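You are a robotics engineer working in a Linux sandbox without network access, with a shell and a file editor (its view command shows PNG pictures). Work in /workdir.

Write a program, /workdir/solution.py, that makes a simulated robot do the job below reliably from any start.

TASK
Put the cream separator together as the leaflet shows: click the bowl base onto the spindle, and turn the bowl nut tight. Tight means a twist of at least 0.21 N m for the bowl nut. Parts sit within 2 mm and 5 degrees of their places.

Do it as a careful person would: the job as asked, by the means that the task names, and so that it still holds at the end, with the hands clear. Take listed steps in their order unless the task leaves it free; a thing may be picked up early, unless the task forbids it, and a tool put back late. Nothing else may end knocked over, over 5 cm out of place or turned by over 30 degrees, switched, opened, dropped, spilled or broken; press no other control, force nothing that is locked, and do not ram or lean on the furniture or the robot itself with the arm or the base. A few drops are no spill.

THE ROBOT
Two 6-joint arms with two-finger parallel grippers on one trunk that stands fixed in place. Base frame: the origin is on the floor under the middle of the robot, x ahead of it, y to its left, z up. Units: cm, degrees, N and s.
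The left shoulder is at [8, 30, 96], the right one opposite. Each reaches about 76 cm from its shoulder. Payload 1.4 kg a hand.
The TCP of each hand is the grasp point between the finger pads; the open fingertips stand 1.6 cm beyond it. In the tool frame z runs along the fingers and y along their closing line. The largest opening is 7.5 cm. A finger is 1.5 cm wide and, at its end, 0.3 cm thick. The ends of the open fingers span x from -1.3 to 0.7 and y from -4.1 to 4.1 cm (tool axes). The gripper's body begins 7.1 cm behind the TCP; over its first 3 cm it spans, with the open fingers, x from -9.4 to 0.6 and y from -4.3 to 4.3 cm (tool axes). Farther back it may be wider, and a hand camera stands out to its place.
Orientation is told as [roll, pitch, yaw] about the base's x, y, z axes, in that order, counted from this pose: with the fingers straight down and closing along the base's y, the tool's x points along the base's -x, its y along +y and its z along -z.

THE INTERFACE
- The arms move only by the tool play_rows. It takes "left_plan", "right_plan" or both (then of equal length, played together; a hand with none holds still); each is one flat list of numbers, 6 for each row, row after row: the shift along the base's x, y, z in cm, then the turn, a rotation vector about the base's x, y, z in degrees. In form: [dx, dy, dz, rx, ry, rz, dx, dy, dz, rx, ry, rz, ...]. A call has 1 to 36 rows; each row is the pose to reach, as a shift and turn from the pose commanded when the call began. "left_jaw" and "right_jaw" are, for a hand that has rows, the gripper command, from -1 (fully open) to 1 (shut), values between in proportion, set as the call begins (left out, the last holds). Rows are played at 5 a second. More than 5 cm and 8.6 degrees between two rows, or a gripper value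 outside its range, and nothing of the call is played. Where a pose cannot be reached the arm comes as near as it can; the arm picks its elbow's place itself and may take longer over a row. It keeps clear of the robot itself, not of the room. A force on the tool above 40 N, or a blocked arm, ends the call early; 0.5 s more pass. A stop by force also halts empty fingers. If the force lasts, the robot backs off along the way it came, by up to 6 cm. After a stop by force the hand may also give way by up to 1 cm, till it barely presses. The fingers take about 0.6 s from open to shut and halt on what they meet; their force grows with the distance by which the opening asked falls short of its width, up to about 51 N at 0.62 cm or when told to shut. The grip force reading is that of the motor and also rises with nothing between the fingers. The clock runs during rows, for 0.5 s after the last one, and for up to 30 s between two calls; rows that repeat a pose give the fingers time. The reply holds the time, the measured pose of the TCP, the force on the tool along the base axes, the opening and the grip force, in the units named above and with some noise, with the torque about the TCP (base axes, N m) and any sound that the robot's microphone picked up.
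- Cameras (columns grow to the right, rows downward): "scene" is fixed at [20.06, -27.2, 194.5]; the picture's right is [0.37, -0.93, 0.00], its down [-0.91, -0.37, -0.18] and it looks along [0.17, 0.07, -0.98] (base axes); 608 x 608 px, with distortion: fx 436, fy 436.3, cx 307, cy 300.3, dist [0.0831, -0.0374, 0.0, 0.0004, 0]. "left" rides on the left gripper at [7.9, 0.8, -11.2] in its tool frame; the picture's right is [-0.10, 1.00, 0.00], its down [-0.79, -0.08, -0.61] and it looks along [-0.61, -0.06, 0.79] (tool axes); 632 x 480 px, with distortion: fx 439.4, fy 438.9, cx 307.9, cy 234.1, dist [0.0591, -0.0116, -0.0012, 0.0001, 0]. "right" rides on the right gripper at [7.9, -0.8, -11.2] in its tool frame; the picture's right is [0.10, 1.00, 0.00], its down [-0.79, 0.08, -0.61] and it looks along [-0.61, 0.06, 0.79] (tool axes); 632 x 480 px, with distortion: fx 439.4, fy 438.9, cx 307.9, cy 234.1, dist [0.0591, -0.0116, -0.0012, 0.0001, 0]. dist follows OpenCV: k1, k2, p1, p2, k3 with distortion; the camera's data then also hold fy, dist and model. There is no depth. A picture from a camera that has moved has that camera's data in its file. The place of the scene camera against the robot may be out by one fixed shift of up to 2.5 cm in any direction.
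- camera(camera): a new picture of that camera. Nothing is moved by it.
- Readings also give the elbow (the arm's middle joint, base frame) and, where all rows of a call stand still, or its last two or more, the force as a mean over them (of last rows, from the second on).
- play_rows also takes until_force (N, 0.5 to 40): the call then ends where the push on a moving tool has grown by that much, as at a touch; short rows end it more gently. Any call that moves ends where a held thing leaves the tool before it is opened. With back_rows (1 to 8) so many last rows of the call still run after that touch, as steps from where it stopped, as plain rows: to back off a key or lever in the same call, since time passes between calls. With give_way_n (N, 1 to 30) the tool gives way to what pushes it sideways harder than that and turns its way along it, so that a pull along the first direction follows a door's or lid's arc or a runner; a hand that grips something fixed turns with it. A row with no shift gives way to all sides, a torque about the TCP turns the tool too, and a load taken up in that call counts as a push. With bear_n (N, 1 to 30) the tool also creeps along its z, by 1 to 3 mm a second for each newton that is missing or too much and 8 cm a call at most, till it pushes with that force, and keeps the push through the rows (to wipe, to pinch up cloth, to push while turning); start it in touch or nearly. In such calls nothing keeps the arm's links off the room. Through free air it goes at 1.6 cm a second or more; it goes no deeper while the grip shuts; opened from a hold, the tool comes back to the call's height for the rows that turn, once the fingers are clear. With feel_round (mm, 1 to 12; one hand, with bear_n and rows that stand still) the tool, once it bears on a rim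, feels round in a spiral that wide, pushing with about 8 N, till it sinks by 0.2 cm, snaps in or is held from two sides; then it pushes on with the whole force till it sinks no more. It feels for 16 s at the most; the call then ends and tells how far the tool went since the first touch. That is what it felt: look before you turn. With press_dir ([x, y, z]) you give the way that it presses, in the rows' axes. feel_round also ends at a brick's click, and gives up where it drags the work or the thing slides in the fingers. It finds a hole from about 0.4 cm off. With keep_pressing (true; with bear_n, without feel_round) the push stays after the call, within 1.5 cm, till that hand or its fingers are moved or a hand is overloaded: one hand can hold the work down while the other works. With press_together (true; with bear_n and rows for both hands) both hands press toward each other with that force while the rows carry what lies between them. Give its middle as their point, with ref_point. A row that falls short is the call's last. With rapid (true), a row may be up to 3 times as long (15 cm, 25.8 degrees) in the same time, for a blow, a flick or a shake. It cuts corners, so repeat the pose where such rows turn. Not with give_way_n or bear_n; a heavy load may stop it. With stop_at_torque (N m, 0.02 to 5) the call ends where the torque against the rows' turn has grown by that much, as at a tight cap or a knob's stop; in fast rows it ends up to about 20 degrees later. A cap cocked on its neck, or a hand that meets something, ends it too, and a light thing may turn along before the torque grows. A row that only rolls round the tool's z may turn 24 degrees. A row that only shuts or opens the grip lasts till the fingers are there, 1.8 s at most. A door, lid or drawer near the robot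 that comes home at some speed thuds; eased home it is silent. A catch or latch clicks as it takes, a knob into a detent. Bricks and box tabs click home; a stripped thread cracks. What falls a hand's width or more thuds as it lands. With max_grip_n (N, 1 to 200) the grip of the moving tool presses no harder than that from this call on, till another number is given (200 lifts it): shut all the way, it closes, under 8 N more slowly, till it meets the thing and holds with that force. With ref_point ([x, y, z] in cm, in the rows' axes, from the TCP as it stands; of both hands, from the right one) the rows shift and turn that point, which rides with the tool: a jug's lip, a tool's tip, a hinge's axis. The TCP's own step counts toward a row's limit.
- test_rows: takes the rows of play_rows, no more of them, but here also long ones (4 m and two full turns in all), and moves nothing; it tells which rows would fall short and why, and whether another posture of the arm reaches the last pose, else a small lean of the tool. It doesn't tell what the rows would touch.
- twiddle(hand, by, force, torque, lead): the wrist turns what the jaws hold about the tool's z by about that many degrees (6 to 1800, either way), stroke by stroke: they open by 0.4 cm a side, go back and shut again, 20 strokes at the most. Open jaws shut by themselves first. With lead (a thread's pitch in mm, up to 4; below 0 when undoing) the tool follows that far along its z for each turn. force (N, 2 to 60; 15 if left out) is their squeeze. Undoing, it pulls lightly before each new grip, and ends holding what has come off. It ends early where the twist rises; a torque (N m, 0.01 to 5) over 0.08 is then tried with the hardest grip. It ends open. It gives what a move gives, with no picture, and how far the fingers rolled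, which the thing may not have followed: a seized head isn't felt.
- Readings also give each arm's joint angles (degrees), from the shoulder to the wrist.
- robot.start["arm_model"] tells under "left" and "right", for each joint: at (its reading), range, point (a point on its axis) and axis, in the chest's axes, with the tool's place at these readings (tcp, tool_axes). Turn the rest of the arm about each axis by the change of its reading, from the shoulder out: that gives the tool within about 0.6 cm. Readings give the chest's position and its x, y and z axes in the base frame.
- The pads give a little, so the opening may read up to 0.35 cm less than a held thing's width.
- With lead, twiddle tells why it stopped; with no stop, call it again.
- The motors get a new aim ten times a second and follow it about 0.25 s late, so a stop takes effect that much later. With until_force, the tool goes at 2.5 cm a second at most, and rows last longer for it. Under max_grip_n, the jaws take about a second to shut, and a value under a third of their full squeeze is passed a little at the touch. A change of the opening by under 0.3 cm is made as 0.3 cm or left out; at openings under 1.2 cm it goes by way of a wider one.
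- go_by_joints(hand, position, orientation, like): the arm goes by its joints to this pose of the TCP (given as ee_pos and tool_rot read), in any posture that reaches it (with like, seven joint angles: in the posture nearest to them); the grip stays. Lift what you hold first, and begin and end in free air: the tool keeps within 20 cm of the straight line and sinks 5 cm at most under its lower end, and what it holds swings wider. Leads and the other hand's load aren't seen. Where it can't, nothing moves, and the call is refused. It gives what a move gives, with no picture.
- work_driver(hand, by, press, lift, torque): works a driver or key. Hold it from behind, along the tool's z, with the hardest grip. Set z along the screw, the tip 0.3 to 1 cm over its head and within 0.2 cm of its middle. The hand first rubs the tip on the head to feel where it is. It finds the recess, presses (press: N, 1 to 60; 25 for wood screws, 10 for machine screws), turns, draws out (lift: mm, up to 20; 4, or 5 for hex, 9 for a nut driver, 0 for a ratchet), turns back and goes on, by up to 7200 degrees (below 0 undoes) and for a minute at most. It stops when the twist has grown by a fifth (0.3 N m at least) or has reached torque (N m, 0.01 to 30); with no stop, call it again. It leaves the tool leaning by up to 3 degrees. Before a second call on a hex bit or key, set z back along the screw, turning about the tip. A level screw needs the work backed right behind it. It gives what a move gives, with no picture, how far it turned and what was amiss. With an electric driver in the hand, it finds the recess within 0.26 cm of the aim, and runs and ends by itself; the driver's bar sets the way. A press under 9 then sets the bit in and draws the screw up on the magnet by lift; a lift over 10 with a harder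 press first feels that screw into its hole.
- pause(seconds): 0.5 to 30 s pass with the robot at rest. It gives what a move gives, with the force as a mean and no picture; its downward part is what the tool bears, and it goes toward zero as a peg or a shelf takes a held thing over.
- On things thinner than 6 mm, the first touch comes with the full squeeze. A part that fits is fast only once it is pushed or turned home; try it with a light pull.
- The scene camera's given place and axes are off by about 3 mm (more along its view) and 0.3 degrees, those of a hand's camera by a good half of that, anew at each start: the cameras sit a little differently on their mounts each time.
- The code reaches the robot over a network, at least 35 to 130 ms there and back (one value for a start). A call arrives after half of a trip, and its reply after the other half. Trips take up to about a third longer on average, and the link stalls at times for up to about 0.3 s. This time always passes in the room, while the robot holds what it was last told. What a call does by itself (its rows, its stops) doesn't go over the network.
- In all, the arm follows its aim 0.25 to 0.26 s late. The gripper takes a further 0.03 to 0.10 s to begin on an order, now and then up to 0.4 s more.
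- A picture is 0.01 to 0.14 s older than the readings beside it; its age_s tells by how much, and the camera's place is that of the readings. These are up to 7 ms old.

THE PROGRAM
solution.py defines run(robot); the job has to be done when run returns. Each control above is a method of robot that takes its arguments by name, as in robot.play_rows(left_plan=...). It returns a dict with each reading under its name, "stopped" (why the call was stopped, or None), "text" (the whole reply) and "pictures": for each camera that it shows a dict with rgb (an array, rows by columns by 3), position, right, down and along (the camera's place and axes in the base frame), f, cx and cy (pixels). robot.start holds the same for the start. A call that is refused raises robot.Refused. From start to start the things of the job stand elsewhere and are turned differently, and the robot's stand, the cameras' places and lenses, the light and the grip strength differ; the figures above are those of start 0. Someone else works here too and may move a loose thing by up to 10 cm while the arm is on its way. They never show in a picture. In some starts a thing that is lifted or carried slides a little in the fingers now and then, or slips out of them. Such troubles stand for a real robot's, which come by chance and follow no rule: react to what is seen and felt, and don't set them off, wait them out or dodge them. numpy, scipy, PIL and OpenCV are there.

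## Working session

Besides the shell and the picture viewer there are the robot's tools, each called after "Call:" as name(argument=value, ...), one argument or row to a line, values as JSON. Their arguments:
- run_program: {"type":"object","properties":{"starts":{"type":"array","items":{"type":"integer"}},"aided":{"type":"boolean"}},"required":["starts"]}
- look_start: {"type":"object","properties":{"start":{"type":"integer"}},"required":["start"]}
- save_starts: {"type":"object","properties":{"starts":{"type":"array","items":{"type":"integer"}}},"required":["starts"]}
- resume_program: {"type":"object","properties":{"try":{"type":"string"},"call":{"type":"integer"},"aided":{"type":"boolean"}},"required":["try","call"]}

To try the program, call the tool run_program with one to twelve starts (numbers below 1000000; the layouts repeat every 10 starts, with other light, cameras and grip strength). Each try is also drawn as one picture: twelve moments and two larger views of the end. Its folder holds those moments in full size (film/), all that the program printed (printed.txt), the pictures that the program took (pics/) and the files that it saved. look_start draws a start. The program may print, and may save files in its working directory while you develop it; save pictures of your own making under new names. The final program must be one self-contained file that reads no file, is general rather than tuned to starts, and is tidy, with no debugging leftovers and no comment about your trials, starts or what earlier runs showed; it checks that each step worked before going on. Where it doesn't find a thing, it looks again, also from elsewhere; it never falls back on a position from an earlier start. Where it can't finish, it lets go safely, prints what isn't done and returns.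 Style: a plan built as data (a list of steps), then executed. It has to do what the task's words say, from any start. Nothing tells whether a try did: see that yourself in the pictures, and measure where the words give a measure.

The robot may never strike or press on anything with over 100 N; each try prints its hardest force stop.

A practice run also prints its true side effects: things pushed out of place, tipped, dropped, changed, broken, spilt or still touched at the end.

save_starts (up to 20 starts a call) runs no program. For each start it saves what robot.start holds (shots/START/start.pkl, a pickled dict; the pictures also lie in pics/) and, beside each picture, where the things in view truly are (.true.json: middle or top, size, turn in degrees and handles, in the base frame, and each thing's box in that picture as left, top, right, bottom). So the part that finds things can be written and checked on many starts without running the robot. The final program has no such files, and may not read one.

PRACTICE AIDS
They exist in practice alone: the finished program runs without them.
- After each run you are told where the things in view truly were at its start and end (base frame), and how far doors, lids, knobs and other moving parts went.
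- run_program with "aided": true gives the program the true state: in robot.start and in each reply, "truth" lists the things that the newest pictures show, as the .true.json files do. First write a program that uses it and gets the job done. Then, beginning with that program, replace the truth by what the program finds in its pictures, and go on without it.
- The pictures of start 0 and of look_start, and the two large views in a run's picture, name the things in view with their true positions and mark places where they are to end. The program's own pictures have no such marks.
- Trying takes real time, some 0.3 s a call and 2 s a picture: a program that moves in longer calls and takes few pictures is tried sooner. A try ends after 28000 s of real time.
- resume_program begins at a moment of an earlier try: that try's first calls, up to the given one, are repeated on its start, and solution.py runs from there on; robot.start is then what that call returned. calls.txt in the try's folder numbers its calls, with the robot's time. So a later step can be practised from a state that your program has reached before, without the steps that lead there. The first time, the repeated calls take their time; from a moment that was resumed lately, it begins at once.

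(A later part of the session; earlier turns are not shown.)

```bash
cd /workdir && cat src/g_job.py
```

```text
# ---------------------------------------------------------------- the job

@dataclass
class Step:
    """One part of the leaflet. Heights are those of its foot above the table."""
    kind: str
    onto: str               # the part that centres it
    seat: float
    mouth: float            # where it first has to fit
    hover: float            # where it is lined up
    within: float = 0.07    # and how closely
    yaw: float = 0          # counted from the crank
    drop: float = 0         # how far above its seat the fingers have to let it go
    play: bool = True       # whether it has any on the part that centres it
    hidden: bool = False    # whether it goes out of sight on its way down
    unguided: bool = False  # whether it has to be centred by eye
    held: str = None        # what is done before they do
    finish: str = None      # what brings it home after that


DISCS = 7
PLAN = [
    Step("bowl base", "drive unit", 8.24, 9.5, 10.4, held="click"),
    Step("bowl seal", "bowl base", 8.98, 10.2, 18.9, drop=1.3, finish="push_seal"),
    Step("milk distributor", "bowl base", 9.92, 17.9, 18.9),
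    *[Step("cone disc", "bowl base", 10.37 + .415 * i, 14.2, 18.9, .14, drop=.8) for i in range(DISCS)],
    Step("top disc", "bowl base", 10.37 + .415 * DISCS, 14.2, 18.9, .1),
    Step("bowl hood", "bowl base", 9.5, 11.2, 18.9),
    Step("bowl nut", "bowl base", 16.72, 17.95, 19.4, drop=1.1, held="start_thread", finish="tighten"),
    Step("bowl guard", "drive unit", 7.83, 8.45, 18.8),
    Step("skim spout", "bowl guard", 12.83, 13.3, 18.8, yaw=120),
    Step("cream spout", "skim spout", 14.83, 16.15, 18.8, yaw=-120),
    Step("float chamber", "cream spout", 16.75, 17.25, 18.8),
    Step("milk float", "float chamber", 18.73, 21.25, 22.1, unguided=True),
    Step("milk tank", "float chamber", 20.68, 21.25, 22.4),
    Step("tank stopper", "milk tank", 21.42, 23.2, 24.2, drop=1.1, play=False, hidden=True, held="press_in",
         finish="push_stopper"),
]
PARKED = np.array([-70, 0, 90, 80, 90, 0.])
TRIES = 8
SEATED = np.array([.2, .2, 3, 3])   # how far aside, high, leaning and turned a part may be seen on its seat
TIGHT = 0.32                        # N m as read: the twist asked for and the joints' friction
THREAD = 0.15                       # the nut's way in one turn
SPREAD = 0.14                       # how far outward the arm flexes when it presses at the height of the tank


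class Job:
    """Carries out the steps of the plan."""

    def __init__(self, robot):
        self.world = World(robot)
        self.way_back = None

    # Getting about

    def travel(self, arm, goal):
        for other in self.world.arms:
            if other is not arm and goal is not PARKED:
                self.park(other)
        stations = route(self.world, arm, goal)
        legs = [arm.ramp(pair) for pair in zip(stations, stations[1:])]
        arm.play(np.vstack([np.vstack([rows, rows[-1]]) for rows in legs] + [goal]))

    def park(self, *arms):
        for arm in arms:
            if np.abs(arm.wish - PARKED).max() > 1:
                self.travel(arm, PARKED)

    def open_hand(self, arm, opening):
        """Sets the empty fingers to an opening; higher up if they would meet something here."""
        for _ in range(3):
            swept = np.vstack([finger_spheres(arm.pose(), width) for width in np.linspace(arm.opening, opening, 8)])
            if clearance(swept, self.world.bodies()) < 0.4:
                arm.slide(raised(arm.pose(), 3))
        arm.jaws(opening)

    def aim(self, arm, target, below, within_cm, thing=None):
        """Brings the tool to the pose that target() gives, looking again till the pictures agree."""
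        for attempt in range(5):
            if arm.solve(target())[1] > 0.05:
                raise Trouble("the place is out of reach")
            if not attempt or length(arm.offset(target())) > 2:
                self.travel(arm, arm.run_up(target()))
            arm.settle(target(), below, within_cm if attempt else 0.3)
            self.look(arm, thing)
            miss = arm.miss(arm.station(target(), below))
            log("  aim", attempt, miss)  # DEV
            if miss < within_cm * (1.3 + 0.3 * attempt):
                return
        raise Trouble("the hand does not come to rest over its place")

    # Seeing

    def survey(self):
        """Finds the parts in the scene picture, then looks them over with each hand."""
        world = self.world
        self.park(*world.arms)
        picture, close_ups = world.scene.snap(), []
        world.overview = picture
        wanted = ["drive unit"] + [step.kind for step in PLAN]
        hits = {kind: search(picture, kind, levels_of(kind)[0], *WORK_AREA) for kind in set(wanted)}
        for kind, place in share_out(wanted, hits):
            world.enter(picture, world.add(kind), place, 3.0)
            wanted.remove(kind)
        world.study(picture, world.scene, 0.1, rough=False)
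        picture.layers.clear()
        dev_picture(world, picture)  # DEV
        world.front = min((thing.place[0] for thing in world.standing()), default=35)
        for arm in world.arms[::-1]:
            azimuths = [arm.azimuth(thing.place) for thing in world.standing() if arm.distance(thing.place) < 66] or [0]
            for i, azimuth in enumerate(np.linspace(min(azimuths) + 8, max(azimuths) - 8, 5)[::-1]):
                reach, height, pitch = ((36, 97, 0), (46, 95, 22))[i % 2]
                place = arm.chain.pivots[0] * [1, 1, 0] + turned((reach, height), math.radians(azimuth))
                self.travel(arm, arm.solve(pitched(place, azimuth, pitch))[0])
                close_ups.append(world.look(arm)[0])
                close_ups[-1].layers.clear()
        for thing in world.things: log(thing.kind, thing.place, thing.yaw, thing.seen)  # DEV
        for part in [world.add(kind) for kind in wanted] + world.standing():
            if part.kind in PARTS and not part.seen:
                with suppress(Trouble):
                    self.find(part)
        if not world.drive.standing:
            raise Trouble("the drive unit is not to be seen")
        world.square_drive(close_ups)

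    def find(self, part, seat=None):
        """Looks for a part where it was last, where the scene picture suggests, on its seat and all over the table."""
        world, last = self.world, part.place * [1, 1, 0] + TABLE * UP
        known = part.place.any()
        if known and self.seek(part, last):
            return
        self.park(*world.arms)
        picture = world.scene.snap()
        hits = [hit for level in levels_of(part.kind) for hit in search(picture, part.kind, level, *WORK_AREA)]
        hits = distinct(open_hits(part.shape.radius, hits, world.taken(part, {})))
        places = [place for _, place in hits[:3]]
        if known:
            places = [*world.newcomers(picture, part)[:3], *places[:1], last]
            log("NOVEL", part.kind, places)  # DEV
            if any(self.seek(part, place) or self.seek_askew(part, place) for place in places):
                return
            if seat and self.seek_askew(part, seat.place - UP):
                return
            places = []
        places += [np.array([world.front + x, y, TABLE]) for y in range(-75, 40, 22) for x in (6, 26)]
        if not any(self.seek(part, place) for place in places):
            raise Trouble(f"the {part.kind} is not to be found")

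    def seek(self, part, place):
        """Looks for a part that stands on the table or on its stand round a place. Returns whether it is found."""
        world = self.world
        for _ in range(3):
            view = viewpoint(world, part, np.append(place[:2], TABLE))
            log("FIND", part.kind, place, bool(view))  # DEV
            if not view:
                break
            self.travel(*view)
            part.standing = False
            picture, shares = world.look(view[0])
            world.spot(picture, part, place, shares)
            if not part.standing:
                break
            world.look(view[0])
            if length((part.place - place)[:2]) < 3:
                return True
            place = part.place
        return False

    def seek_askew(self, part, place):
        """Looks from three sides for a part that lies anyhow near a place. Returns whether it is found."""
        part.standing, pictures = False, []
        for aside in (0, -40, 40):
            view = viewpoint(self.world, part, place + UP, aside)
            if view:
                self.travel(*view)
                pictures.append(self.world.look(view[0])[0])
        log("ASKEW", part.kind, place, len(pictures))  # DEV
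        if len(pictures) > 1:
            self.world.spot_askew(pictures, part, place)
        return part.standing

    def look(self, arm, thing=None):
        """Takes a picture, and makes sure of the part in the hand and of the thing that the hand is going for."""
        expected = thing and thing.pose
        picture, shares = self.world.look(arm)
        if arm.load:
            self.see_load(arm, picture)
        if thing:
            moved = length(step_between(expected, thing.pose) / [2, 2, .7, 1, 1, 15]) > 1
            thing.seen = not moved and (shares.get(thing, 0) > 0.38 or self.lies_askew(picture, thing))
            if not thing.seen:
                raise Trouble(f"the {thing.kind} is not where it was")
        return picture

    def lies_askew(self, picture, part):
        """Whether a part shows tipped on its stand."""
        if not part.stand:
            return False
        pivot, leans = part.place + UP, turned((14, 0), np.linspace(0, 2 * math.pi, 8, False))
        guesses = swayed(part.pose, pivot, np.c_[0 * leans, leans])
        pose, share = picture.best_fit(part.shape, guesses, 0.7, self.world.bodies(part), pivot, SITTING)
        log("  askew", share, step_between(part.pose, pose))  # DEV
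        return share > 0.55

    def see_load(self, arm, picture):
        """Measures how the part lies in the hand, where it may have slid."""
        part, tool, others = arm.load, arm.pose(), self.world.bodies(arm.load)
        shown, whole = (len(picture.outline(part.shape, tool @ arm.hold, bodies)) for bodies in (others, []))
        if shown < whole / 2:
            return
        grip, turn, expected = arm.grip, np.kron(np.eye(2), tool[:3, :3]), tool @ arm.hold
        spread = turn @ np.diag(np.square([.25, .06, .25, grip.wobble, 5, grip.wobble])) @ turn.T
        pads, across = carry(tool, arm.pads), tool[:3, 1]
        downs = [0, -0.3, 0.3, *np.arange(0.8, part.shape.height - GRIPS[part.kind].low, 0.8), 0.6]
        slides = [[0, 0, -down, *across * tilt] for down in downs for tilt in (0, -12, 12, -26, 26)]
        slides += [[0, 0, 0, *np.cross(across, expected[:3, 2]) * grip.wobble * lean] for lean in (-1.6, 1.6)]
        guesses = swayed(expected, pads, slides)
        pose, share = picture.best_fit(part.shape, guesses, 0.52 + grip.wobble / 40, others, pads, spread)
        log("  load", share, "moved", step_between(arm.hold, np.linalg.inv(tool) @ pose), "tilt", tilt_of(pose), "opening", arm.opening)  # DEV
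        if share < 0.36:
            raise Trouble(f"the {part.kind} is not to be seen in the hand")
        arm.hold = np.linalg.inv(tool) @ pose

    def inspect(self, arm, part, seat):
        """Measures how a part sits on its seat: its shift and turn from there. Returns whether it was seen.

        Without an arm, or if that one does not see the part, it is looked at from a step back.
        """
        world, spouted = self.world, bool(part.shape.blocks)
        for attempt in range(3):
            if arm is None or spouted or seat.hidden or attempt:
                view = viewpoint(world, part, carry(part.pose, np.array([6 * spouted, 0, 1 + 2 * attempt])))
                if view:
                    self.travel(*view)
                    arm = view[0]
            if arm is None:
                continue
            picture = self.look(arm)
            yaw = part.yaw + facing(picture, part.shape, part.pose, 30)
            guesses = [upright(part.place, yaw)] + [
                nudged(upright(seat.place, yaw), np.array([0, 0, height, *lean, 0]))
                for height in (0, .5, 1, seat.mouth) for lean in ((0, 0), (8, 0), (-8, 0), (0, 8), (0, -8))]
            pose, share = picture.best_fit(part.shape, guesses, 0.55, world.bodies(part), part.place, SITTING,
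                                           seat.place[2] - 0.3)
            part.tint = picture.tint(part.shape, pose, world.bodies(part))
            part.miss = step_between(upright(seat.place, seat.yaw if spouted else yaw), pose)
            log("  left", part.place - seat.place, share, part.miss, "tint", part.tint); dev_truth(world, part, pose)  # DEV
            if share > 0.5 - 0.05 * attempt:
                return True
        return False

    # Handling

    def take(self, part, leg):
        """Grips a part and lifts it clear."""
        world, arm, grip = self.world, leg.arm, leg.grip
        rise = grip.headroom(part)

        def grasp():
            return grip.tool(part.place, part.yaw + leg.heading, leg.pitch, leg.side)

        self.open_hand(arm, grip.opening(grip.gap))
        world.belief.blur(part.cells[:2], 0.15)
        self.aim(arm, lambda: raised(grasp(), rise), rise, 0.11, part)
        arm.slide(grasp())
        if arm.offset(grasp())[2] > 0.7:
            raise Trouble("the fingers are held up")
        arm.trim(grasp(), 0.25, 0.2)
        arm.jaws(0, 6, 9)
        arm.jaws(0, grip.force, 4)
        log("  shut", arm.offset(grasp()), arm.opening, arm.reading[arm.side + "_gripper_force"])  # DEV
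        if abs(arm.opening - grip.width) > 0.5:
            arm.jaws(grip.opening(grip.gap))
            raise Trouble(f"the fingers did not close on the {part.kind}")
        stand, lifted = part.stand, raised(grasp(), max(rise, world.lift_for(part, part.pose)))
        gripped = np.linalg.inv(arm.pose()) @ part.pose
        gripped[1, 3] = gripped[1, 3] if part.askew else -leg.side * grip.aside
        arm.load, arm.grip, arm.hold, arm.slipped = part, grip, gripped, False
        arm.pads = carry(gripped, UP * grip.waist) if part.askew else np.array([0.1, 0, grip.depth])
        part.standing, part.stand, part.handled = False, None, True
        self.way_back = replace(leg, site=stand and stand_site(stand, part.kind), yaw=part.yaw)
        arm.slide(lifted)
        if stand:
            world.jog(stand)
        self.look(arm)
        slid = step_between(gripped, arm.hold)
        crooked = length(slid[:3]) > 1 or abs(slid[4]) > 9 + grip.wobble or length(slid[[3, 5]]) > 8.5
        if crooked and not (part.askew or part.kind in STANDS and len(part.failures) > 1):
            self.way_back.site = None
            raise Trouble(f"the {part.kind} has slid in the fingers")

    def set_aside(self, leg):
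        """Stands the part in the hand up on a free spot, or a slender one in its stand."""
        world, arm, part = self.world, leg.arm, leg.arm.load
< truncated lines 295-379 >
...    """Moves a part that has caught on a rim round in a spiral, under a light push, for it to drop in."""
        height, turns = leg.arm.offset(leg.tool(0))[2] - 0.1, np.linspace(0, 3, 28)
        spiral = turned([1, 0], math.pi * (1 + 2 * turns))[:, :2] * (0.15 + 0.08 * turns)[:, None]
        leg.arm.sweep(np.array([leg.tool(height, *shift) for shift in [*spiral, (0, 0)]]), 4)
        log("  circled", leg.arm.offset(leg.tool(0)))  # DEV

    def let_go(self, leg):
        """Opens the fingers and rises clear of the part."""
        arm, site, part = leg.arm, leg.site, leg.arm.load
        pose = arm.pose() @ arm.hold
        arm.load, part.stand = None, site.stand
        part.put(site.place, bearing(pose[:, 0]), [.1, .1, .06, 2], site.anchor)
        arm.jaws(leg.grip.opening(leg.grip.slack))
        arm.slide(raised(arm.pose(), leg.grip.headroom(part)))

    def draw_near(self, part):
        """Hooks the fingertips into a spout that lies too far off for a grip, and draws it nearer."""
        if part.askew or not part.shape.blocks:
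            part.seen = False
            raise Trouble(f"no grip takes the {part.kind} to its place")
        arm, yaw, pitch = best_hold(self.world, part, SPOUT_HOOK, part.pose)
        ways = [np.linspace(0, turned((far, 0), math.radians(yaw + 180 + aside)), 2 * far)
                for far in (8, 6, 4, 2) for aside in (0, -20, 20)]
        ways = [way for way in ways if room_for(self.world, part, upright(part.place + way, part.yaw)).all()]
        if not ways:
            raise Trouble(f"there is no room to draw the {part.kind} nearer")
        log("DRAW", part.place, ways[0][-1], arm.side, pitch)  # DEV
        self.open_hand(arm, SPOUT_HOOK.width)
        self.aim(arm, lambda: raised(SPOUT_HOOK.tool(part.place, yaw, pitch), 2.5), 2.5, 0.15, part)
        hook = SPOUT_HOOK.tool(part.place, yaw, pitch)
        arm.slide(hook)
        arm.trim(hook, 0.3, 0.2)
        part.seen = False
        arm.sweep(frame(hook[:3, :3], hook[:3, 3] + np.vstack([ways[0], ways[0][-2]])), 1.5)
        part.put(part.place + ways[0][-1], part.yaw, [.5, .5, .03, 10])
        arm.slide(raised(arm.pose(), 3))

    # Bringing parts home

    def click(self, leg):
        """Presses the bowl base down till its catch is heard."""
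        leg.arm.heard = False
        for force in (20, 28, 33):
            leg.arm.press(force)
            log("  press", force, step_between(upright(leg.site.place, leg.yaw), leg.arm.pose() @ leg.arm.hold), leg.arm.reading[leg.arm.side + "_ft_force"])  # DEV
            if leg.arm.heard:
                return
        raise Trouble("the bowl base does not click onto the spindle")

    def reach_for(self, part, seat, grip, height):
        """Brings the fingers down to a part that is on its way home. Returns the arm and the tool's pose."""
        arm, yaw, pitch = best_hold(self.world, part, grip, upright(seat.place + height * UP))

        def tool():
            return grip.tool(seat.place + height * UP, yaw, pitch)

        self.open_hand(arm, grip.opening(grip.gap))
        for attempt in range(1 if grip.gap else 6):
            self.aim(arm, lambda: raised(tool(), 2.2), 1.8, 0.08 if grip.gap else 0.06)
            if not grip.gap:
                arm.slide(raised(tool(), 1.1))
                self.look(arm)
                log("  over it", arm.offset(tool()))  # DEV
                if abs(arm.offset(tool())[1]) < 0.07 + 0.015 * attempt:
                    break
        arm.slide(tool())
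        return arm, tool()

    def push(self, part, seat, grip, height, force):
        """Pushes a part down with the fingertips. Returns whether it is then seen on its seat."""
        arm, tool = self.reach_for(part, seat, grip, height)
        arm.press(force)
        log("  pushed", force, arm.offset(tool))  # DEV
        arm.slide(raised(tool, 2))
        part.put(seat.place, part.yaw, [.1, .1, .3, 2], seat.anchor)
        return self.inspect(arm, part, seat) and part.miss[2] < 0.16 and length(part.miss[3:5]) < 3

    def push_seal(self, seal, seat):
        """Pushes the seal down over the hub. One that has got off its middle has to be put on anew."""
        for force, swing in ((28, 0), (31, 35), (34, -35)):
            if self.push(seal, seat, replace(SEAL_PUSH, swing=swing), 0.2, force) and seal.tint > 0.7:
                return
            if not self.seek_askew(seal, seat.place - 1.5 * UP):
                break
            if length((seal.place - seat.place)[:2]) > 0.3 or tilt_of(seal.pose) > 14:
                break
            if seal.place[2] < seat.place[2] + 0.16 and tilt_of(seal.pose) < 3:
                return
        seal.fitted = False
        raise Trouble("the bowl seal does not go home")

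    def press_in(self, leg):
        """Presses the stopper into its socket bit by bit, so as not to shove the tank aside."""
        arm, force = leg.arm, 10
        while force < 32:
            before = arm.offset(leg.tool(0))[2]
            arm.slide(leg.tool(before, -SPREAD))
            arm.press(force, np.clip(before, 0, 0.3))
            height = arm.offset(leg.tool(0))[2]
            log("  press", force, arm.offset(leg.tool(0)), tilt_of(arm.pose() @ arm.hold), arm.reading[arm.side + "_ft_force"])  # DEV
            if height < 0.15:
                force = 25 if force < 25 else math.inf
            else:
                force += 4 if height > before - 0.15 else 0.5

    def push_stopper(self, stopper, seat):
        """Pushes the stopper down by its knob if it still stands high."""
        if stopper.miss[2] > 0.16 and not any(
                self.push(stopper, seat, STOPPER_PUSH, stopper.miss[2] - 0.4, force) for force in (28, 33)):
            raise Trouble("the tank stopper does not go home")

    def start_thread(self, leg):
        """Gives the nut a first turn under a push, and makes sure that it is on its thread."""
        arm = leg.arm
        for _ in range(3):
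            poses = np.array([replace(leg, yaw=leg.yaw - turn).tool(0.85) for turn in range(0, 51, 5)])
            with suppress(Stopped):
                arm.sweep(poses[np.cumprod(arm.reaches(poses)[1]) > 0], 6, stop_at_torque=0.25)
            self.look(arm)
            log("  started", arm.offset(leg.tool(0)), tilt_of(arm.pose() @ arm.hold)); dev_truth(self.world, arm.load, arm.pose() @ arm.hold)  # DEV
            if arm.offset(leg.tool(0))[2] < leg.site.mouth - 0.12:
                return
            arm.slide(raised(arm.pose(), 2))
            self.lower(leg)
        raise Trouble("the bowl nut does not go onto its thread")

    def tighten(self, nut, seat):
        """Turns the nut down with a light grip, then bit by bit with a hard one till its twist has been felt twice."""
        world, grip, height = self.world, GRIPS[nut.kind], nut.miss[2]
        arm, tool = self.reach_for(nut, seat, grip, height)
        azimuth, pitch = arm.azimuth(seat.place), 180 - tilt_of(tool)

        def stroke(swings):
            return np.array([grip.tool(seat.place + height * UP, azimuth + swing, pitch) for swing in swings])

        def meets_twist(swings):
            try:
                arm.sweep(stroke(swings), 4 if height > 0.75 else 2, stop_at_torque=TIGHT)
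            except Stopped as stop:
                return "torque" in str(stop)
            log("   twist", swings[-1], arm.twist(seat.place), arm.opening, arm.reading[arm.side + "_gripper_force"], "off", arm.offset(stroke(swings[-1:])[0]))  # DEV
            return arm.twist(seat.place) > TIGHT

        swings = np.linspace(-56, 56, 17)
        joints, reached = arm.reaches(stroke(swings))
        swings = swings[reached & (clearance(arm.body_spheres(joints), world.bodies()) > 1)]
        sink, felt = THREAD * np.ptp(swings) / 360, 0
        for count in range(int(height / sink) + 12):
            dev_state(self)  # DEV
            down = height < 0.04
            arm.jaws(grip.opening(grip.slack), rows=1)
            arm.sweep(stroke(swings[swings > wrap(bearing(arm.pose()[:, 2]) - azimuth) - 5]))
            arm.jaws(0, 48 if down else 12, 1)
            for piece in np.array_split(swings[::-1], len(swings) // 2 if down else 1):
                felt += felt < 2 and meets_twist(piece) and down
            log("  stroke", count, height, "felt", felt)  # DEV
            height = max(height - sink, 0)
            if count % 4 == 3 or felt == 2:
                nut.put(seat.place + height * UP, nut.yaw, [.03, .03, .12, 2], seat.anchor)
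                self.look(arm)
                height = nut.place[2] - seat.place[2]
                log("  nut", height); dev_truth(world, nut, nut.pose)  # DEV
                felt *= height < 0.12
                if felt == 2:
                    break
        arm.jaws(grip.opening(grip.slack))
        arm.slide(raised(arm.pose(), grip.headroom(nut)))
        nut.miss[2] = height
        if felt < 2:
            raise Trouble("the bowl nut does not come tight")

    # The steps

    def move_on(self, part, step, patience):
        """Takes a part one leg further on its way to its seat."""
        world, seat = self.world, self.seat_of(step)
        if not (part.standing and part.seen):
            if length((part.place - seat.place)[:2]) < 3 and self.check(None, part, step, patience):
                return
            self.find(part, seat)
        if part.askew:
            leg = plan_pick_up(world, part)
            log("PICK", part.kind, leg and (leg.arm.side, leg.pitch, leg.side, wrap(part.yaw + leg.heading - leg.arm.azimuth(part.place)), leg.grip))  # DEV
        else:
            leg = plan_leg(world, part, seat, 15) or plan_leg(world, part, seat, 50)
        if leg is None:
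            self.draw_near(part)
            return
        if leg.site: log("LEG", part.kind, leg.arm.side, leg.pitch, leg.side, "swing", wrap(part.yaw + leg.heading - leg.arm.azimuth(part.place)), wrap(leg.yaw + leg.heading - leg.arm.azimuth(leg.site.place)), "to", leg.site.place, "elbow", leg.arm.solve(raised(leg.grip.tool(part.place, part.yaw + leg.heading, leg.pitch, leg.side), 3))[0][2], leg.arm.solve(leg.grip.tool(leg.site.place + leg.site.hover * UP, leg.yaw + leg.heading, leg.pitch, leg.side))[0][2])  # DEV
        try:
            self.take(part, leg)
            if not leg.site:
                self.set_aside(leg)
                return
            self.lower(leg)
            if leg.site is seat and step.held:
                getattr(self, step.held)(leg)
        except Trouble:
            part.failures.append((leg.arm, leg.pitch))
            raise
        self.let_go(leg)
        part.seen = True
        if leg.site is seat and not self.check(leg.arm, part, step, patience):
            raise Trouble(f"the {part.kind} is not to be seen where it was put")

    def check(self, arm, part, step, patience):
        """Looks whether a part is on its seat, or on its way there for the step's finish. Returns whether it was seen."""
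        seat = self.seat_of(step)
        rest = 0.6 * step.drop * bool(step.finish)
        part.put(seat.place + rest * UP, part.yaw, [.1, .1, .06 + rest / 2, 2], seat.anchor)
        part.fitted = True
        part.fitted = part.seen = part.standing = self.inspect(arm, part, seat)
        faults = np.array([length(part.miss[:2]), part.miss[2], length(part.miss[3:5]), abs(part.miss[5])])
        if part.seen and (faults > ([.7, 1.6, 20, 20] if step.finish else SEATED * patience)).any():
            part.fitted = False
            part.put(seat.place + part.miss[:3], seat.yaw + part.miss[5], [.1, .1, .1, 2], seat.anchor)
            raise Trouble(f"the {part.kind} does not sit in its place")
        return part.seen

    def seat_of(self, step):
        """A part's seat: on the middle of the part below it or, if it has play, halfway to the spindle's axis."""
        drive, below = self.world.drive, self.world.standing(step.onto)[0]
        return Site(below, step.seat, step.hover - step.seat, step.mouth - step.seat, step.drop, step.within,
                    (drive.place - below.place)[:2] / 2 * step.play, drive.yaw + step.yaw, step.hidden, step.unguided)

    def fit(self, step):
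        """Does one step of the plan. After a trouble it frees the hands and tries again."""
        world = self.world
        loose = [thing for thing in world.things if thing.kind == step.kind and not thing.fitted]
        part = min(loose, key=lambda thing: (not thing.standing, world.arms[0].distance(thing.place)))
        for attempt in range(TRIES):
            try:
                for _ in range(5):
                    if not part.fitted:
                        self.move_on(part, step, 1 + 0.2 * attempt)
                if not part.fitted:
                    raise Trouble(f"the {part.kind} does not get to its place")
                if step.finish:
                    getattr(self, step.finish)(part, self.seat_of(step))
                return
            except (Trouble, ValueError) as trouble:
                log("TROUBLE", trouble, "" if isinstance(trouble, Trouble) else traceback.format_exc())  # DEV
                for arm in world.arms:
                    self.free(arm)
                if attempt == TRIES - 1:
                    raise Trouble(trouble) from trouble
                print(f"Trying again, as {trouble}.")

    def put_back(self, arm):
        """Sets the part in the hand back on its stand, or else on a free spot."""
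        back = self.way_back
        arm.slide(raised(arm.pose(), self.world.lift_for(arm.load, arm.pose() @ arm.hold)))
        if back.site:
            self.way_back = replace(back, site=None)
            self.lower(back)
            self.let_go(back)
        else:
            self.set_aside(back)

    def free(self, arm):
        """Empties a hand and lifts it clear."""
        world = self.world
        for _ in range(3):
            with suppress(Trouble):
                if arm.load and not arm.slipped:
                    self.put_back(arm)
        if arm.load:
            with suppress(Trouble):
                gap = clearance(arm.spheres(arm.joints), world.bodies(arm.load))
                arm.slide(raised(arm.pose(), -max(gap, 0) * (not arm.slipped)))
            arm.load.put((arm.pose() @ arm.hold)[:3, 3], arm.load.yaw, [3, 3, 3, 10])
            arm.load.standing, arm.load = False, None
            with suppress(Trouble):
                arm.jaws(arm.grip.opening(arm.grip.gap))
        with suppress(Trouble):
            if clearance(arm.spheres(arm.joints), world.bodies()) < 1.5:
                arm.jaws(arm.opening + 1)
                arm.slide(raised(arm.pose(), 5))


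def run(robot):
    job = Job(robot)
    undone = list(PLAN)
    try:
        job.survey()
        while undone:
            job.fit(undone[0])
            del undone[0]
    except Trouble as trouble:
        print(f"Stopped, as {trouble}. Not done: {', '.join(step.kind for step in undone)}.")
    with suppress(Trouble):
        job.park(*job.world.arms)
```

```bash
cd /workdir && sed -n 290,385p src/g_job.py; cat t_tank2.py; cat cfg.py
```

```text
            raise Trouble(f"the {part.kind} has slid in the fingers")

    def set_aside(self, leg):
        """Stands the part in the hand up on a free spot, or a slender one in its stand."""
        world, arm, part = self.world, leg.arm, leg.arm.load
        for attempt in range(4):
            onward = plan_set_down(world, leg)
            site = onward.site
            log("ASIDE", part.kind, site.place, "pitch", onward.pitch, "swing", wrap(onward.yaw - arm.azimuth(site.place)), "lean", tilt_of(onward.lie), "drop", site.drop, "cost", onward.cost)  # DEV
            if site.stand:
                self.lower(onward)
                break
            self.travel(arm, arm.run_up(onward.tool(site.hover)))
            arm.settle(onward.tool(site.hover), 2, 0.4)
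            world.look(arm)
            if attempt == 3 or room_for(world, part, upright(site.place, onward.yaw) @ onward.lie):
                self.roll_up(onward)
                if attempt == 3 or not part.shape.slender:
                    break
                arm.jaws(0, leg.grip.force)
                arm.slide(raised(arm.pose(), 3))
                self.look(arm)
        self.let_go(replace(onward, grip=replace(leg.grip, rise=max(part.shape.height, 3))))
        part.seen = False

    def roll_up(self, leg):
        """Sets the part in the hand on the table and rolls it upright there, letting it turn between the pads."""
        arm, site = leg.arm, leg.site
        poses, tools = upright(site.place + site.drop * UP, leg.yaw) @ np.array(rolling(arm, leg.pitch))
        arm.slide(tools[0])
        if len(tools) > 1:
            dev_state(self, leg=leg)  # DEV
            arm.jaws(0, 8)
            arm.sweep(tools[[0, 0, 0, *range(len(tools))]], 5)
            arm.hold = np.linalg.inv(tools[-1]) @ poses[-1]
            log("  rolled", step_between(tools[-1], arm.pose()), arm.opening, arm.reading[arm.side + "_ft_force"]); self.world.look(arm)  # DEV

    def lower(self, leg):
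        """Lines the part in the hand up over its site and lowers it there."""
        arm, site = leg.arm, leg.site
        for attempt in range(5):
            slack = 0.08 + 0.03 * attempt
            self.aim(arm, lambda: leg.tool(site.hover), site.hover - site.mouth, site.within, site.stand)
            dev_truth(self.world, arm.load, arm.pose() @ arm.hold)  # DEV
            if self.lines_up(leg, slack) and self.lands(leg) and (not site.unguided or self.centres(leg, slack)):
                return
            arm.slide(leg.tool(site.hover))
        raise Trouble(f"the {arm.load.kind} does not go down to its place")

    def lines_up(self, leg, slack):
        """Stops just above a close fit, if that is some way down. Returns whether the part is in line there."""
        arm, site = leg.arm, leg.site
        brink = site.drop if site.drop > site.mouth else site.mouth + 0.7
        if site.within >= 0.1 or site.hover - brink < 1:
            return True
        arm.slide(leg.tool(brink))
        self.look(arm)
        log("  brink", arm.offset(leg.tool(brink))); dev_truth(self.world, arm.load, arm.pose() @ arm.hold)  # DEV
        if abs(arm.offset(leg.tool(brink))[1]) > slack:
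            return False
        arm.trim(leg.tool(brink), 0.07, 0.25)
        return True

    def lands(self, leg):
        """Goes the rest of the way down. Returns whether the part got there."""
        arm, site = leg.arm, leg.site
        for attempt in range(1 if site.stand else 2):
            if attempt:
                self.circle(leg)
            arm.slide(leg.tool(site.drop or 0.05))
            if not site.hidden:
                self.look(arm)
            log("  lowered", arm.offset(leg.tool(0)), tilt_of(arm.pose() @ arm.hold), arm.reading[arm.side + "_ft_force"]); dev_truth(self.world, arm.load, arm.pose() @ arm.hold)  # DEV
            if arm.offset(leg.tool(site.drop))[2] < (0.33 if site.stand else 0.43):
                return True
        return False

    def centres(self, leg, slack):
        """Moves a part that has landed to the middle of its site. Returns whether it is there."""
        arm = leg.arm
        for _ in range(3):
            if abs(arm.offset(leg.tool(0))[0]) < slack:
                break
            arm.trim(leg.tool(0.05), 0.07, 0.3)
            self.look(arm)
            log("  centred", arm.offset(leg.tool(0))); dev_truth(self.world, arm.load, arm.pose() @ arm.hold)  # DEV
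        return length(arm.offset(leg.tool(0))[:2]) < slack + 0.03

    def circle(self, leg):
        """Moves a part that has caught on a rim round in a spiral, under a light push, for it to drop in."""
        height, turns = leg.arm.offset(leg.tool(0))[2] - 0.1, np.linspace(0, 3, 28)
        spiral = turned([1, 0], math.pi * (1 + 2 * turns))[:, :2] * (0.15 + 0.08 * turns)[:, None]
        leg.arm.sweep(np.array([leg.tool(height, *shift) for shift in [*spiral, (0, 0)]]), 4)
        log("  circled", leg.arm.offset(leg.tool(0)))  # DEV

    def let_go(self, leg):
from replay import *
main.dev_picture=lambda *a:None; main.dev_state=lambda *a,**k:None
os.makedirs('v/r',exist_ok=True); DEV.update(dir='v/r',file=None)
class Stop(Exception): pass
class R:
    Refused=Refused
    def __init__(s,run): s.L=list(tape(run)); s.i=1; s.one=None
    def camera(s,**k):
        if s.one: return s.one
        assert s.L[s.i][1]=='camera',s.L[s.i][:2]; s.i+=1; return s.L[s.i-1][3]
    def play_rows(s,**k):
        while s.L[s.i][1]=='camera': s.i+=1
        s.i+=1; return s.L[s.i-1][3]
def stop(self,leg): raise Stop(leg)
Job.press_in=stop
for run in sys.argv[1:]:
    DEV['robot']=rb=R(run); job=dev_load('035_start107',770)['job']; w=job.world
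    try: job.fit(PLAN[19])
    except Stop as e: leg=e.args[0]
    arm=leg.arm; tank=w.standing('milk tank')[0]; print(run,rb.L[rb.i][0],'tank belief',tank.place-w.drive.place)
    for n,name,kw,r in rb.L[rb.i:]:
        if name=='play_rows':
            rows=np.array(kw['right_plan']).reshape(-1,6); arm.aim=arm.chain.solve(nudged(arm.chain.pose(arm.aim),rows[-1]),arm.aim)[0]; arm.read(r)
        elif kw['camera']=='right':
            rb.one=r; p=arm.snap(); T={t['name']:t for t in r['truth']}
            pose,share=p.measure(tank.shape,tank.pose,w.bodies(tank),tank.place,STANDING)
            pose2,share2=p.measure(tank.shape,tank.pose,w.bodies(tank),tank.place,np.diag(np.square([.4,.4,.1,.2,.2,5])))
            print(n,'est',(pose[:3,3]-w.drive.place)[:2],round(share,2),(pose2[:3,3]-w.drive.place)[:2],round(share2,2),'true',np.array(T['milk tank']['centre'][:2])-[58.45,-13.02],'hand',arm.offset(leg.tool(0)))
            if n==805: cv2.imwrite('v/t.png',p.rgb[...,::-1])
STEPS=range(20)
```

```bash
cd /workdir && cat src/d_arm.py
```

```text
# ---------------------------------------------------------------- the arms

class Belief:
    """One Gaussian over everything uncertain: the arms' flaws, the scene camera's and the things' places."""

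    def __init__(self):
        self.mean, self.cov = np.zeros(0), np.zeros((0, 0))

    def add(self, mean, cov):
        cells = np.arange(len(mean)) + len(self.mean)
        self.mean, self.cov = np.append(self.mean, mean), np.pad(self.cov, (0, len(mean)))
        self.cov[np.ix_(cells, cells)] = cov
        return cells

    def copy(self):
        return self.mean.copy(), self.cov.copy()

    def blur(self, cells, spread, keep=1.0):
        self.mean[cells] *= keep
        self.cov[cells] *= keep
        self.cov[:, cells] *= keep
        self.cov[cells, cells] += np.square(spread)

    def set(self, cells, mean, spread, like=None):
        """Gives cells a new value that is as sure as other cells are, less a spread of its own."""
        self.cov[cells] = 0 if like is None else self.cov[like]
        self.cov[:, cells] = 0 if like is None else self.cov[:, like]
        self.mean[cells] = mean
        self.blur(cells, spread)


class Chain:
    """An arm's geometry.

    Its flaws are a shift and turn at each joint and at the tool, a drift of the tool, and how far the
    joints sag under the arm's weight.
    """
    WEIGHTS = ((1, 1.2), (2, 1.0), (3, 0.5), (5, 0.8))

    def __init__(self, start, side):
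        model = start["arm_model"][side]
        chest = frame(squared_up(start["chest axes"]), start["chest position"])
        real = self.real = [i for i, axis in enumerate(model["axis"]) if any(axis)]
        self.home, self.limits = np.array(model["at"])[real], np.array(model["range"], float)[real]
        self.limits[2, 0] = max(self.limits[2, 0], 22)
        axes = np.array(model["axis"])[real] @ chest[:3, :3].T
        self.axes = axes / length(axes)[:, None]
        self.pivots = carry(chest, np.vstack([np.array(model["point"])[real], model["tcp"]]))
        self.tool = frame(chest[:3, :3] @ squared_up(model["tool_axes"]), self.pivots[6])

    def doubt(self):
        """The covariance of the flaws before anything is seen."""
        cov = np.diag(np.square([.5, .5, .6, .7, .7, .7] + [.1, .1, .1, .25, .25, .25] * 5
                                + [.15, .15, .15, 1, 1, 1] + list(DRIFT) + [0, .12, .2, .5, .5, 0]))
        for i, axis in enumerate(self.axes):
            cov[6 * i + 3:6 * i + 6, 6 * i + 3:6 * i + 6] += np.outer(axis, axis) * 1.7 ** 2
        return cov

    def links(self, joints, flaws=None):
        """How the pieces before each joint, and the tool, are moved from where they are in the model."""
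        def about(turn, pivot, shift=0):
            return frame(turn, pivot - turn @ pivot + shift)

        if flaws is not None:
            joints = joints + flaws[48:] * self.loads(joints)
            bends = flaws[:42].reshape(7, 6)
        turns = spin(self.axes * (joints - self.home)[..., None])
        motion, motions = np.broadcast_to(np.eye(4), joints.shape[:-1] + (4, 4)), []
        for i, pivot in enumerate(self.pivots):
            if flaws is not None:
                motion = motion @ about(spin(bends[i, 3:]), pivot, bends[i, :3])
            motions.append(motion)
            if i < 6:
                motion = motion @ about(turns[..., i, :, :], pivot)
        return np.stack(motions, -3)

    def hinges(self, links):
        pivots = (links[..., :3, :3] @ self.pivots[..., None])[..., 0] + links[..., :3, 3]
        return pivots, (links[..., :6, :3, :3] @ self.axes[..., None])[..., 0]

    def loads(self, joints):
        """The torque of the arm's weight about each joint, N m."""
        pivots, axes = self.hinges(self.links(joints))
        total = 0
        for i, mass in self.WEIGHTS:
            levers = pivots[..., i:i + 2, :].mean(-2, keepdims=True) - pivots[..., :6, :]
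            total = total + (np.cross(levers, -0.098 * mass * UP) * axes).sum(-1) * (np.arange(6) <= i)
        return total

    def pose(self, joints, flaws=None):
        pose = self.links(joints, flaws)[..., 6, :, :] @ self.tool
        return pose if flaws is None else nudged(pose, flaws[42:48])

    def rates(self, joints):
        """The tool's shift and turn for a degree of each joint, one joint to a row."""
        pivots, axes = self.hinges(self.links(joints))
        return np.concatenate([np.radians(np.cross(axes, pivots[..., 6:, :] - pivots[..., :6, :])), axes], -1)

    def flaw_rates(self, joints, flaws):
        """How each flaw shifts and turns the tool about the base's origin, one flaw to a row."""
        links = self.links(joints, flaws)
        pivots, axes = self.hinges(links)
        rows = []
        for turn, pivot in zip([*links[:, :3, :3], np.eye(3)], [*pivots, pivots[6]]):
            rows += [np.c_[turn.T, np.zeros((3, 3))], np.c_[np.radians(np.cross(pivot, turn.T)), turn.T]]
        rows.append(np.c_[np.radians(np.cross(pivots[:6], axes)), axes] * self.loads(joints)[:, None])
        return np.vstack(rows)

    def solve(self, poses, seed, flaws=None):
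        """The joints for tool poses, and how far short they fall."""
        joints = np.broadcast_to(seed, poses.shape[:-2] + (6,)).astype(float)
        weight = np.array([1, 1, 1, .35, .35, .35])
        for _ in range(25):
            miss = step_between(self.pose(joints, flaws), poses) * weight
            if length(miss).max() < 1e-3:
                break
            rates = self.rates(joints) * weight
            normal = rates @ np.swapaxes(rates, -1, -2) + 1e-4 * np.eye(6)
            step = np.linalg.solve(normal, rates @ miss[..., None])[..., 0]
            held = (joints <= self.limits[:, 0]) & (step < 0) | (joints >= self.limits[:, 1]) & (step > 0)
            step = np.linalg.solve(normal + 1e3 * held[..., None] * np.eye(6), rates @ miss[..., None])[..., 0]
            step /= np.maximum(np.abs(step).max(-1, keepdims=True) / 25, 1)
            joints = np.clip(joints + step, *self.limits.T)
        return joints, length(miss)


DRIFT = np.array([.05, .05, .05, .1, .1, .1])
LAG = np.array([.46, .81, .31, .39, .40, .33])      # degrees by which friction keeps each joint behind
PLAY = np.array([.6, 0, 0, 0, 0, 0])                # the share of that lag which a joint's reading hides
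MOST_BIAS = np.array([1.6, 1.6, 1.6, 5, 4, 4])      # the most that a joint is aimed off to make up for its sag
STIFFNESS = np.array([80, 80, 80, 10, 10, 10])      # N m for a radian
SIDEWAYS = [0, 4, 5]                                # the joints that rest while the tool goes up or down
FULL_OPENING = 7.5
# A finger in the tool frame, with y counted from its pad: its outline as the hand's camera sees it ...
FINGER_LINES = [[(.71, 2.37, -5), (.70, .74, -1.1), (.70, .26, 1.6), (.69, 0, 1.59)],
                [(-.44, 0, 1.6), (-1.73, 0, .12), (-3.66, 0, -2.8)]]
# ... and its sections: z, least x and thickness. Its greatest x is the same all along.
FINGER_SECTIONS = np.array([(1.6, -.5, .28), (0, -2, .55), (-1.1, -3.1, .75), (-2.8, -4.8, 1.45), (-4.6, -9, 2.2),
                            (-6.2, -9, 2.6)])
FINGER_BACK = 0.7


def finger_points(opening, heights, across):
    """Points round both fingers' sections at heights along the tool's z: finger, height, point, xyz."""
    back, thickness = (np.interp(heights, FINGER_SECTIONS[::-1, 0], FINGER_SECTIONS[::-1, i]) for i in (1, 2))
    corners = [np.stack(np.broadcast_arrays(x, opening / 2 + y, heights), -1)
               for x in np.linspace(FINGER_BACK, back, across) for y in (0, thickness)]
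    return np.stack(corners, 1) * np.array([[1, 1, 1], [1, -1, 1]])[:, None, None]


def finger_spheres(tools, opening):
    """Spheres that hold the fingers, for each pose of the tool."""
    points = finger_points(opening, np.r_[1.6:-1.5:-.5, -2:-6.3:-.7], 8).reshape(-1, 3)
    return spheres_at(carry(tools, points), 0.02 * (1.6 - points[:, 2]))


class Stopped(Trouble):
    """A move that the robot ended early."""


class Arm:
    """One arm with its camera. Poses are true ones, as far as the belief knows the arm's flaws."""

    def __init__(self, robot, side, belief):
        self.robot, self.side, self.belief = robot, side, belief
        self.chain = Chain(robot.start, side)
        self.cells = belief.add(np.zeros(54), self.chain.doubt())
        self.aim = self.wish = self.looked = self.angles(robot.start)
        self.adrift, self.heard = False, False
        self.matches = 0                        # how many of its pictures have borne the belief out
        self.read(robot.start)
        self.mount = np.linalg.inv(self.told(robot.start)) @ Picture(robot.start["pictures"][side]).pose
        self.fingers, self.finger_fits = np.eye(4), []
        self.ways, self.bias = np.zeros((2, 6))
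        self.load, self.grip, self.slipped = None, None, False
        self.hold, self.pads = None, None       # the load's pose in the tool frame, and the point about which it can turn

    @property
    def flaws(self):
        return self.belief.mean[self.cells]

    @property
    def foot(self):
        """The point of the tool that has to be in place: the foot of its load, or else the TCP."""
        return self.hold[:3, 3] if self.load else np.zeros(3)

    def told(self, reading):
        axes = Rotation.from_euler("xyz", reading[self.side + "_tool_rot"], degrees=True).as_matrix()
        return frame(axes @ FINGERS_DOWN, reading[self.side + "_ee_pos"])

    def angles(self, reading):
        """The joints in a reading, as finely as the tool's pose tells them."""
        return self.chain.solve(self.told(reading), np.array(reading[self.side + "_joint angles"])[self.chain.real])[0]

    def read(self, reading):
        joints = self.angles(reading)
        self.joints = joints - PLAY * np.clip(self.aim - joints, -0.35, 0.35)
        self.opening, self.reading = reading[self.side + "_gripper_width"], reading
        self.heard |= "heard" in reading["text"]

    def pose(self, joints=None):
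        return self.chain.pose(self.joints if joints is None else joints, self.flaws) @ self.fingers

    def azimuth(self, place):
        return bearing(place - self.chain.pivots[0])

    def distance(self, place):
        return length((place - self.chain.pivots[0])[..., :2])

    def solve(self, poses):
        seed = np.tile([0., 30, 80, 30, 90, 0], poses.shape[:-2] + (1,))
        away = poses[..., :3, 3] - self.chain.pivots[0]
        seed[..., 0] = np.degrees(np.arctan2(away[..., 1], away[..., 0])) * self.chain.axes[0, 2]
        return self.chain.solve(poses @ np.linalg.inv(self.fingers), seed, self.flaws)

    def reaches(self, poses):
        """The joints for poses, and which of these lie well within the arm's range."""
        joints, short = self.solve(poses)
        room = np.minimum(joints - self.chain.limits[:, 0], self.chain.limits[:, 1] - joints).min(-1)
        return joints, (short < 0.02) & (room > 6) & (clearance(self.forearm_spheres(joints), [TRUNK]) > -2)

    # The camera

    def camera_pose(self):
        return self.chain.pose(self.joints, self.flaws) @ self.mount

    def camera_rates(self):
        return self.chain.flaw_rates(self.joints, self.flaws)

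    def snap(self):
        """A new picture, with the gripper marked in it."""
        picture = Picture(self.robot.camera(camera=self.side)["pictures"][self.side])
        keep = math.exp(-length(self.joints - self.looked) / 25)
        self.belief.blur(self.cells[42:48], DRIFT * math.sqrt(1.3 - keep ** 2), keep)
        self.belief.blur(self.cells[5:6], 0.08)
        self.looked = self.joints
        picture.pose = self.mount
        if self.load is None and len(self.finger_fits) < 6:
            self.find_fingers(picture)
        for finger in carry(self.fingers, finger_points(self.opening, FINGER_SECTIONS[:, 0], 2)):
            for pair in zip(finger, finger[1:]):
                picture.cover(np.vstack(pair), 3)
        rail = np.array([[FINGER_BACK, y, z] for y in (-7, 7) for z in (-6.0, -9.5)])
        picture.cover(carry(self.fingers, rail), 4)
        picture.pose = self.camera_pose()
        return picture

    def find_fingers(self, picture):
        """Measures where the fingers truly are before the camera."""
        rows = []
        for line, side in itertools.product(FINGER_LINES, (1, -1)):
            ends = (np.array(line) + [0, self.opening / 2, 0]) * [1, side, 1]
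            for start, end in zip(ends, ends[1:]):
                count = max(3, int(length(end - start) / 0.12))
                places = start + np.outer((np.arange(count) + 0.5) / count, end - start)
                rows.append(np.stack(np.broadcast_arrays(places, end - start), 1))
        outline, firmness = np.concatenate(rows), np.diag(1 / np.square([.2, .2, .2, .05, .05, .05]))
        pose = self.fingers
        for reach in (12, 9, 6, 4, 3, 2, 2):
            info, draw, share = picture.pull(placed(outline, pose), reach, pose[:3, 3])
            pose = nudged(pose, np.linalg.solve(info + firmness, draw - firmness @ step_between(np.eye(4), pose)))
        if share > 0.55:
            self.finger_fits.append(step_between(np.eye(4), pose))
            self.fingers = nudged(np.eye(4), np.median(self.finger_fits, 0))

    def hand_spheres(self, tools):
        """Spheres that hold the palm, the camera on its rod and the wrist, for each pose of the tool."""
        palm = [(x, y, -7.2, 1.0) for x in np.arange(-8.6, 0.1, 1.2) for y in np.arange(-4.8, 4.9, 1.2)]
        wrist = [(-4.4, 0, z, 5.5) for z in (-12.5, -16, -20, -24)]
        rod = [(*(self.mount[:3, 3] * [share, share, 1]), 1.2) for share in (0, .2, .4, .6, .8)]
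        hand = np.vstack([palm, wrist, rod, [*self.mount[:3, 3], 2.4]])
        return spheres_at(carry(tools, hand[:, :3]), hand[:, 3])

    def forearm_spheres(self, joints):
        pivots = self.chain.hinges(self.chain.links(joints, self.flaws))[0]
        return spheres_at(np.linspace(pivots[..., 2, :], pivots[..., 3, :], 7, axis=-2), 5.0)

    def body_spheres(self, joints):
        return np.concatenate([self.hand_spheres(self.pose(joints)), self.forearm_spheres(joints)], -2)

    def spheres(self, joints):
        """Spheres that hold the arm and its load."""
        parts = [finger_spheres(self.pose(joints), self.opening), self.body_spheres(joints)]
        if self.load:
            parts.append(spheres_at(carry(self.pose(joints) @ self.hold, self.load.shape.hull()), 0.0))
        return np.concatenate(parts, -2)

    # Moves

    def play(self, path, strains=0, **options):
        """Plays rows of joint angles, each sent ahead by the lag that friction will cause."""
        aims = []
        for joints in path:
            self.ways = np.clip(self.ways + (joints - self.wish) / 0.15, -1, 1)
            self.wish = joints
            aims.append(joints + LAG * self.ways + self.bias)
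        aims = np.array(aims) + strains
        for first in range(0, len(aims), 36):
            self.send(aims[first:first + 36], **options)

    def send(self, aims, **options):
        rows = step_between(self.chain.pose(self.aim), self.chain.pose(aims))
        try:
            reading = self.robot.play_rows(**{self.side + "_plan": rows.ravel().tolist()}, **options)
        except self.robot.Refused as refusal:
            self.wish = self.aim
            raise Trouble(f"a move was refused: {refusal}") from refusal
        why = reading["stopped"] or "out of reach" in reading["text"] and "a pose was out of reach"
        self.aim = self.angles(reading) if why else aims[-1]
        self.read(reading)
        if why or self.adrift:
            log("   ANCHOR", why, [line for line in self.reading["text"].splitlines() if "reach" in line])  # DEV
            self.anchor()
        if why:
            self.wish, self.ways = self.aim, np.zeros(6)
            self.slipped |= "left the tool" in why
            raise Stopped(why)

    def anchor(self):
        """Commands the pose that the arm is at, since a stop leaves the commanded pose only roughly known."""
        here, self.adrift = self.reading, True
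        with suppress(self.robot.Refused):
            reading = self.robot.go_by_joints(hand=self.side, position=here[self.side + "_ee_pos"],
                                              orientation=here[self.side + "_tool_rot"],
                                              like=here[self.side + "_joint angles"])
            self.aim, self.adrift = self.angles(here), False
            self.read(reading)
            self.slipped |= "left the tool" in reading["text"]
            log("   anchored", step_between(self.told(here), self.told(reading)), reading["stopped"], reading["time_s"] - here["time_s"])  # DEV

    def ramp(self, stations, pace=3.0):
        """Rows through joint stations, no more than the pace in centimetres apart."""
        rows = []
        for start, end in zip(stations, stations[1:]):
            way = np.abs(end - start) @ length(self.chain.rates((start + end) / 2)[:, :3])
            turn = np.abs(end - start).sum()
            poses = self.chain.pose(np.linspace(start, end, 2 + int(max(way / 8, turn / 15))))
            steps = step_between(poses[:-1], poses[1:])
            longest = max(length(steps[:, :3]).max(), length(steps[:, 3:]).max() / 2)
            rows += list(np.linspace(start, end, 1 + max(1, math.ceil(longest * len(steps) / pace)))[1:])
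        return np.array(rows)

    def run_up(self, pose):
        """The joints from which the tool comes down to a pose with every joint well under way."""
        goal, above = self.solve(raised(pose, np.array([0, 2.5])))[0]
        lead = above - goal
        lead[SIDEWAYS] = -1
        return goal + np.sign(lead) * np.maximum(np.abs(lead), 1.4)

    def station(self, pose, below):
        """The joints for a pose, with the resting ones set for a height below it, as they will not follow."""
        goal, lower = self.solve(raised(pose, np.array([0, -below])))[0]
        goal[SIDEWAYS] = lower[SIDEWAYS]
        return goal

    def miss(self, goal):
        """How far the foot is from where the joints of the goal would put it; height counts less."""
        return length((carry(self.pose(), self.foot) - carry(self.pose(goal), self.foot)) * [1, 1, 0.25])

    def settle(self, pose, below, within_cm):
        """Comes to a pose from above, again and again, till the foot is truly over its place."""
        goal, start = self.station(pose, below), self.run_up(pose)
        for attempt in range(8):
            self.play(np.vstack([self.ramp([self.wish, start], 1.5), np.linspace(start, goal, 6), goal]))
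            error = np.clip(goal - self.joints, -1, 1)
            log("   settle", carry(self.pose(), self.foot) - carry(self.pose(goal), self.foot), "err", error, "bias", self.bias)  # DEV
            if self.miss(goal) < within_cm * (1 + 0.12 * attempt):
                break
            if attempt and (np.abs(goal - self.joints) > MOST_BIAS + 1.5).any():
                raise Trouble("the hand is held up")
            self.learn(error * max(0.8 - 0.2 * attempt, 0.35))

    def learn(self, error):
        self.bias = np.clip(self.bias + error, -MOST_BIAS, MOST_BIAS)

    def slide(self, *goals, pace=0.5):
        """Goes straight up or down through poses, with the resting joints slack."""
        poses = [self.pose(self.wish)]
        for goal in goals:
            way = step_between(poses[-1], goal)
            count = max(2, math.ceil(length(way[:3]) / pace))
            poses += list(nudged(poses[-1], np.outer(np.minimum(np.arange(1, count + 2) / count, 1), way)))
        path = self.solve(np.array(poses[1:]))[0]
        path[:, SIDEWAYS] = self.wish[SIDEWAYS]
        self.ways[SIDEWAYS] = 0
        self.play(path)

    def offset(self, pose):
        """How far the foot is from where the pose would have it: outward, to the left and up."""
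        return (carry(self.pose(), self.foot) - carry(pose, self.foot)) @ spin(UP * self.azimuth(pose[:3, 3]))

    def trim(self, pose, within_cm, height_cm):
        """Bobs straight up and down again till the foot is neither too far out nor too high or low."""
        for attempt in range(6):
            out, _, up = self.offset(pose)
            log("   trim", self.offset(pose), "err", self.wish - self.joints)  # DEV
            if max(abs(out) / within_cm, abs(up) / height_cm) < 1 + 0.15 * attempt:
                break
            error = np.clip(self.wish - self.joints, -1, 1)
            error[SIDEWAYS] = 0
            self.learn(0.4 * error)
            self.slide(raised(pose, 1.5), pose, pace=0.4)

    def jaws(self, opening, force=200, rows=2):
        """Sets the fingers to an opening, pressing no harder than the force."""
        command = float(np.clip(1 - 2 * opening / FULL_OPENING, -1, 1))
        self.send(np.tile(self.aim, (rows, 1)), max_grip_n=force, **{self.side + "_jaw": command})

    def strain(self, joints, push):
        """How far beyond its place each joint must be aimed for the tool to push down with a force."""
        return -np.degrees(np.degrees(self.chain.rates(joints)[..., 2]) / 100 * push / STIFFNESS)

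    def press(self, force, sink=0):
        """Pushes straight down on what the tool touches, up to a force, and eases off where that may have sunk to."""
        rest = self.solve(raised(self.pose(self.wish), -sink))[0]
        strain = self.strain(rest, force)
        count = len(self.ramp([self.wish, rest + strain], 1.8))
        rising, falling = np.linspace(0, 1, count + 1)[1:], np.linspace(1, 0, count // 2 + 2)
        path = np.vstack([self.wish + np.outer(rising, rest - self.wish), np.tile(rest, (len(falling) + 1, 1))])
        with suppress(Stopped):
            self.play(path, np.outer([*rising, *falling, 0], strain))

    def sweep(self, poses, push=0, **options):
        """Goes through poses that lie close together, pushing down on the way."""
        path = self.solve(poses)[0]
        path = np.vstack([self.ramp([self.wish, path[0]], 1.5), path, path[-1], path[-1]])
        pushes = np.full((len(path), 1), float(push))
        pushes[[0, -1]] *= [[0.5], [0]]
        self.play(path, self.strain(path, pushes), **options)

    def twist(self, point):
        """The torque that the tool meets about an upright axis through a point, against a clockwise turn."""
        lever = (self.pose()[:3, 3] - point) / 100
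        return self.reading[self.side + "_torque"][2] + np.cross(lever, self.reading[self.side + "_ft_force"])[2]
```

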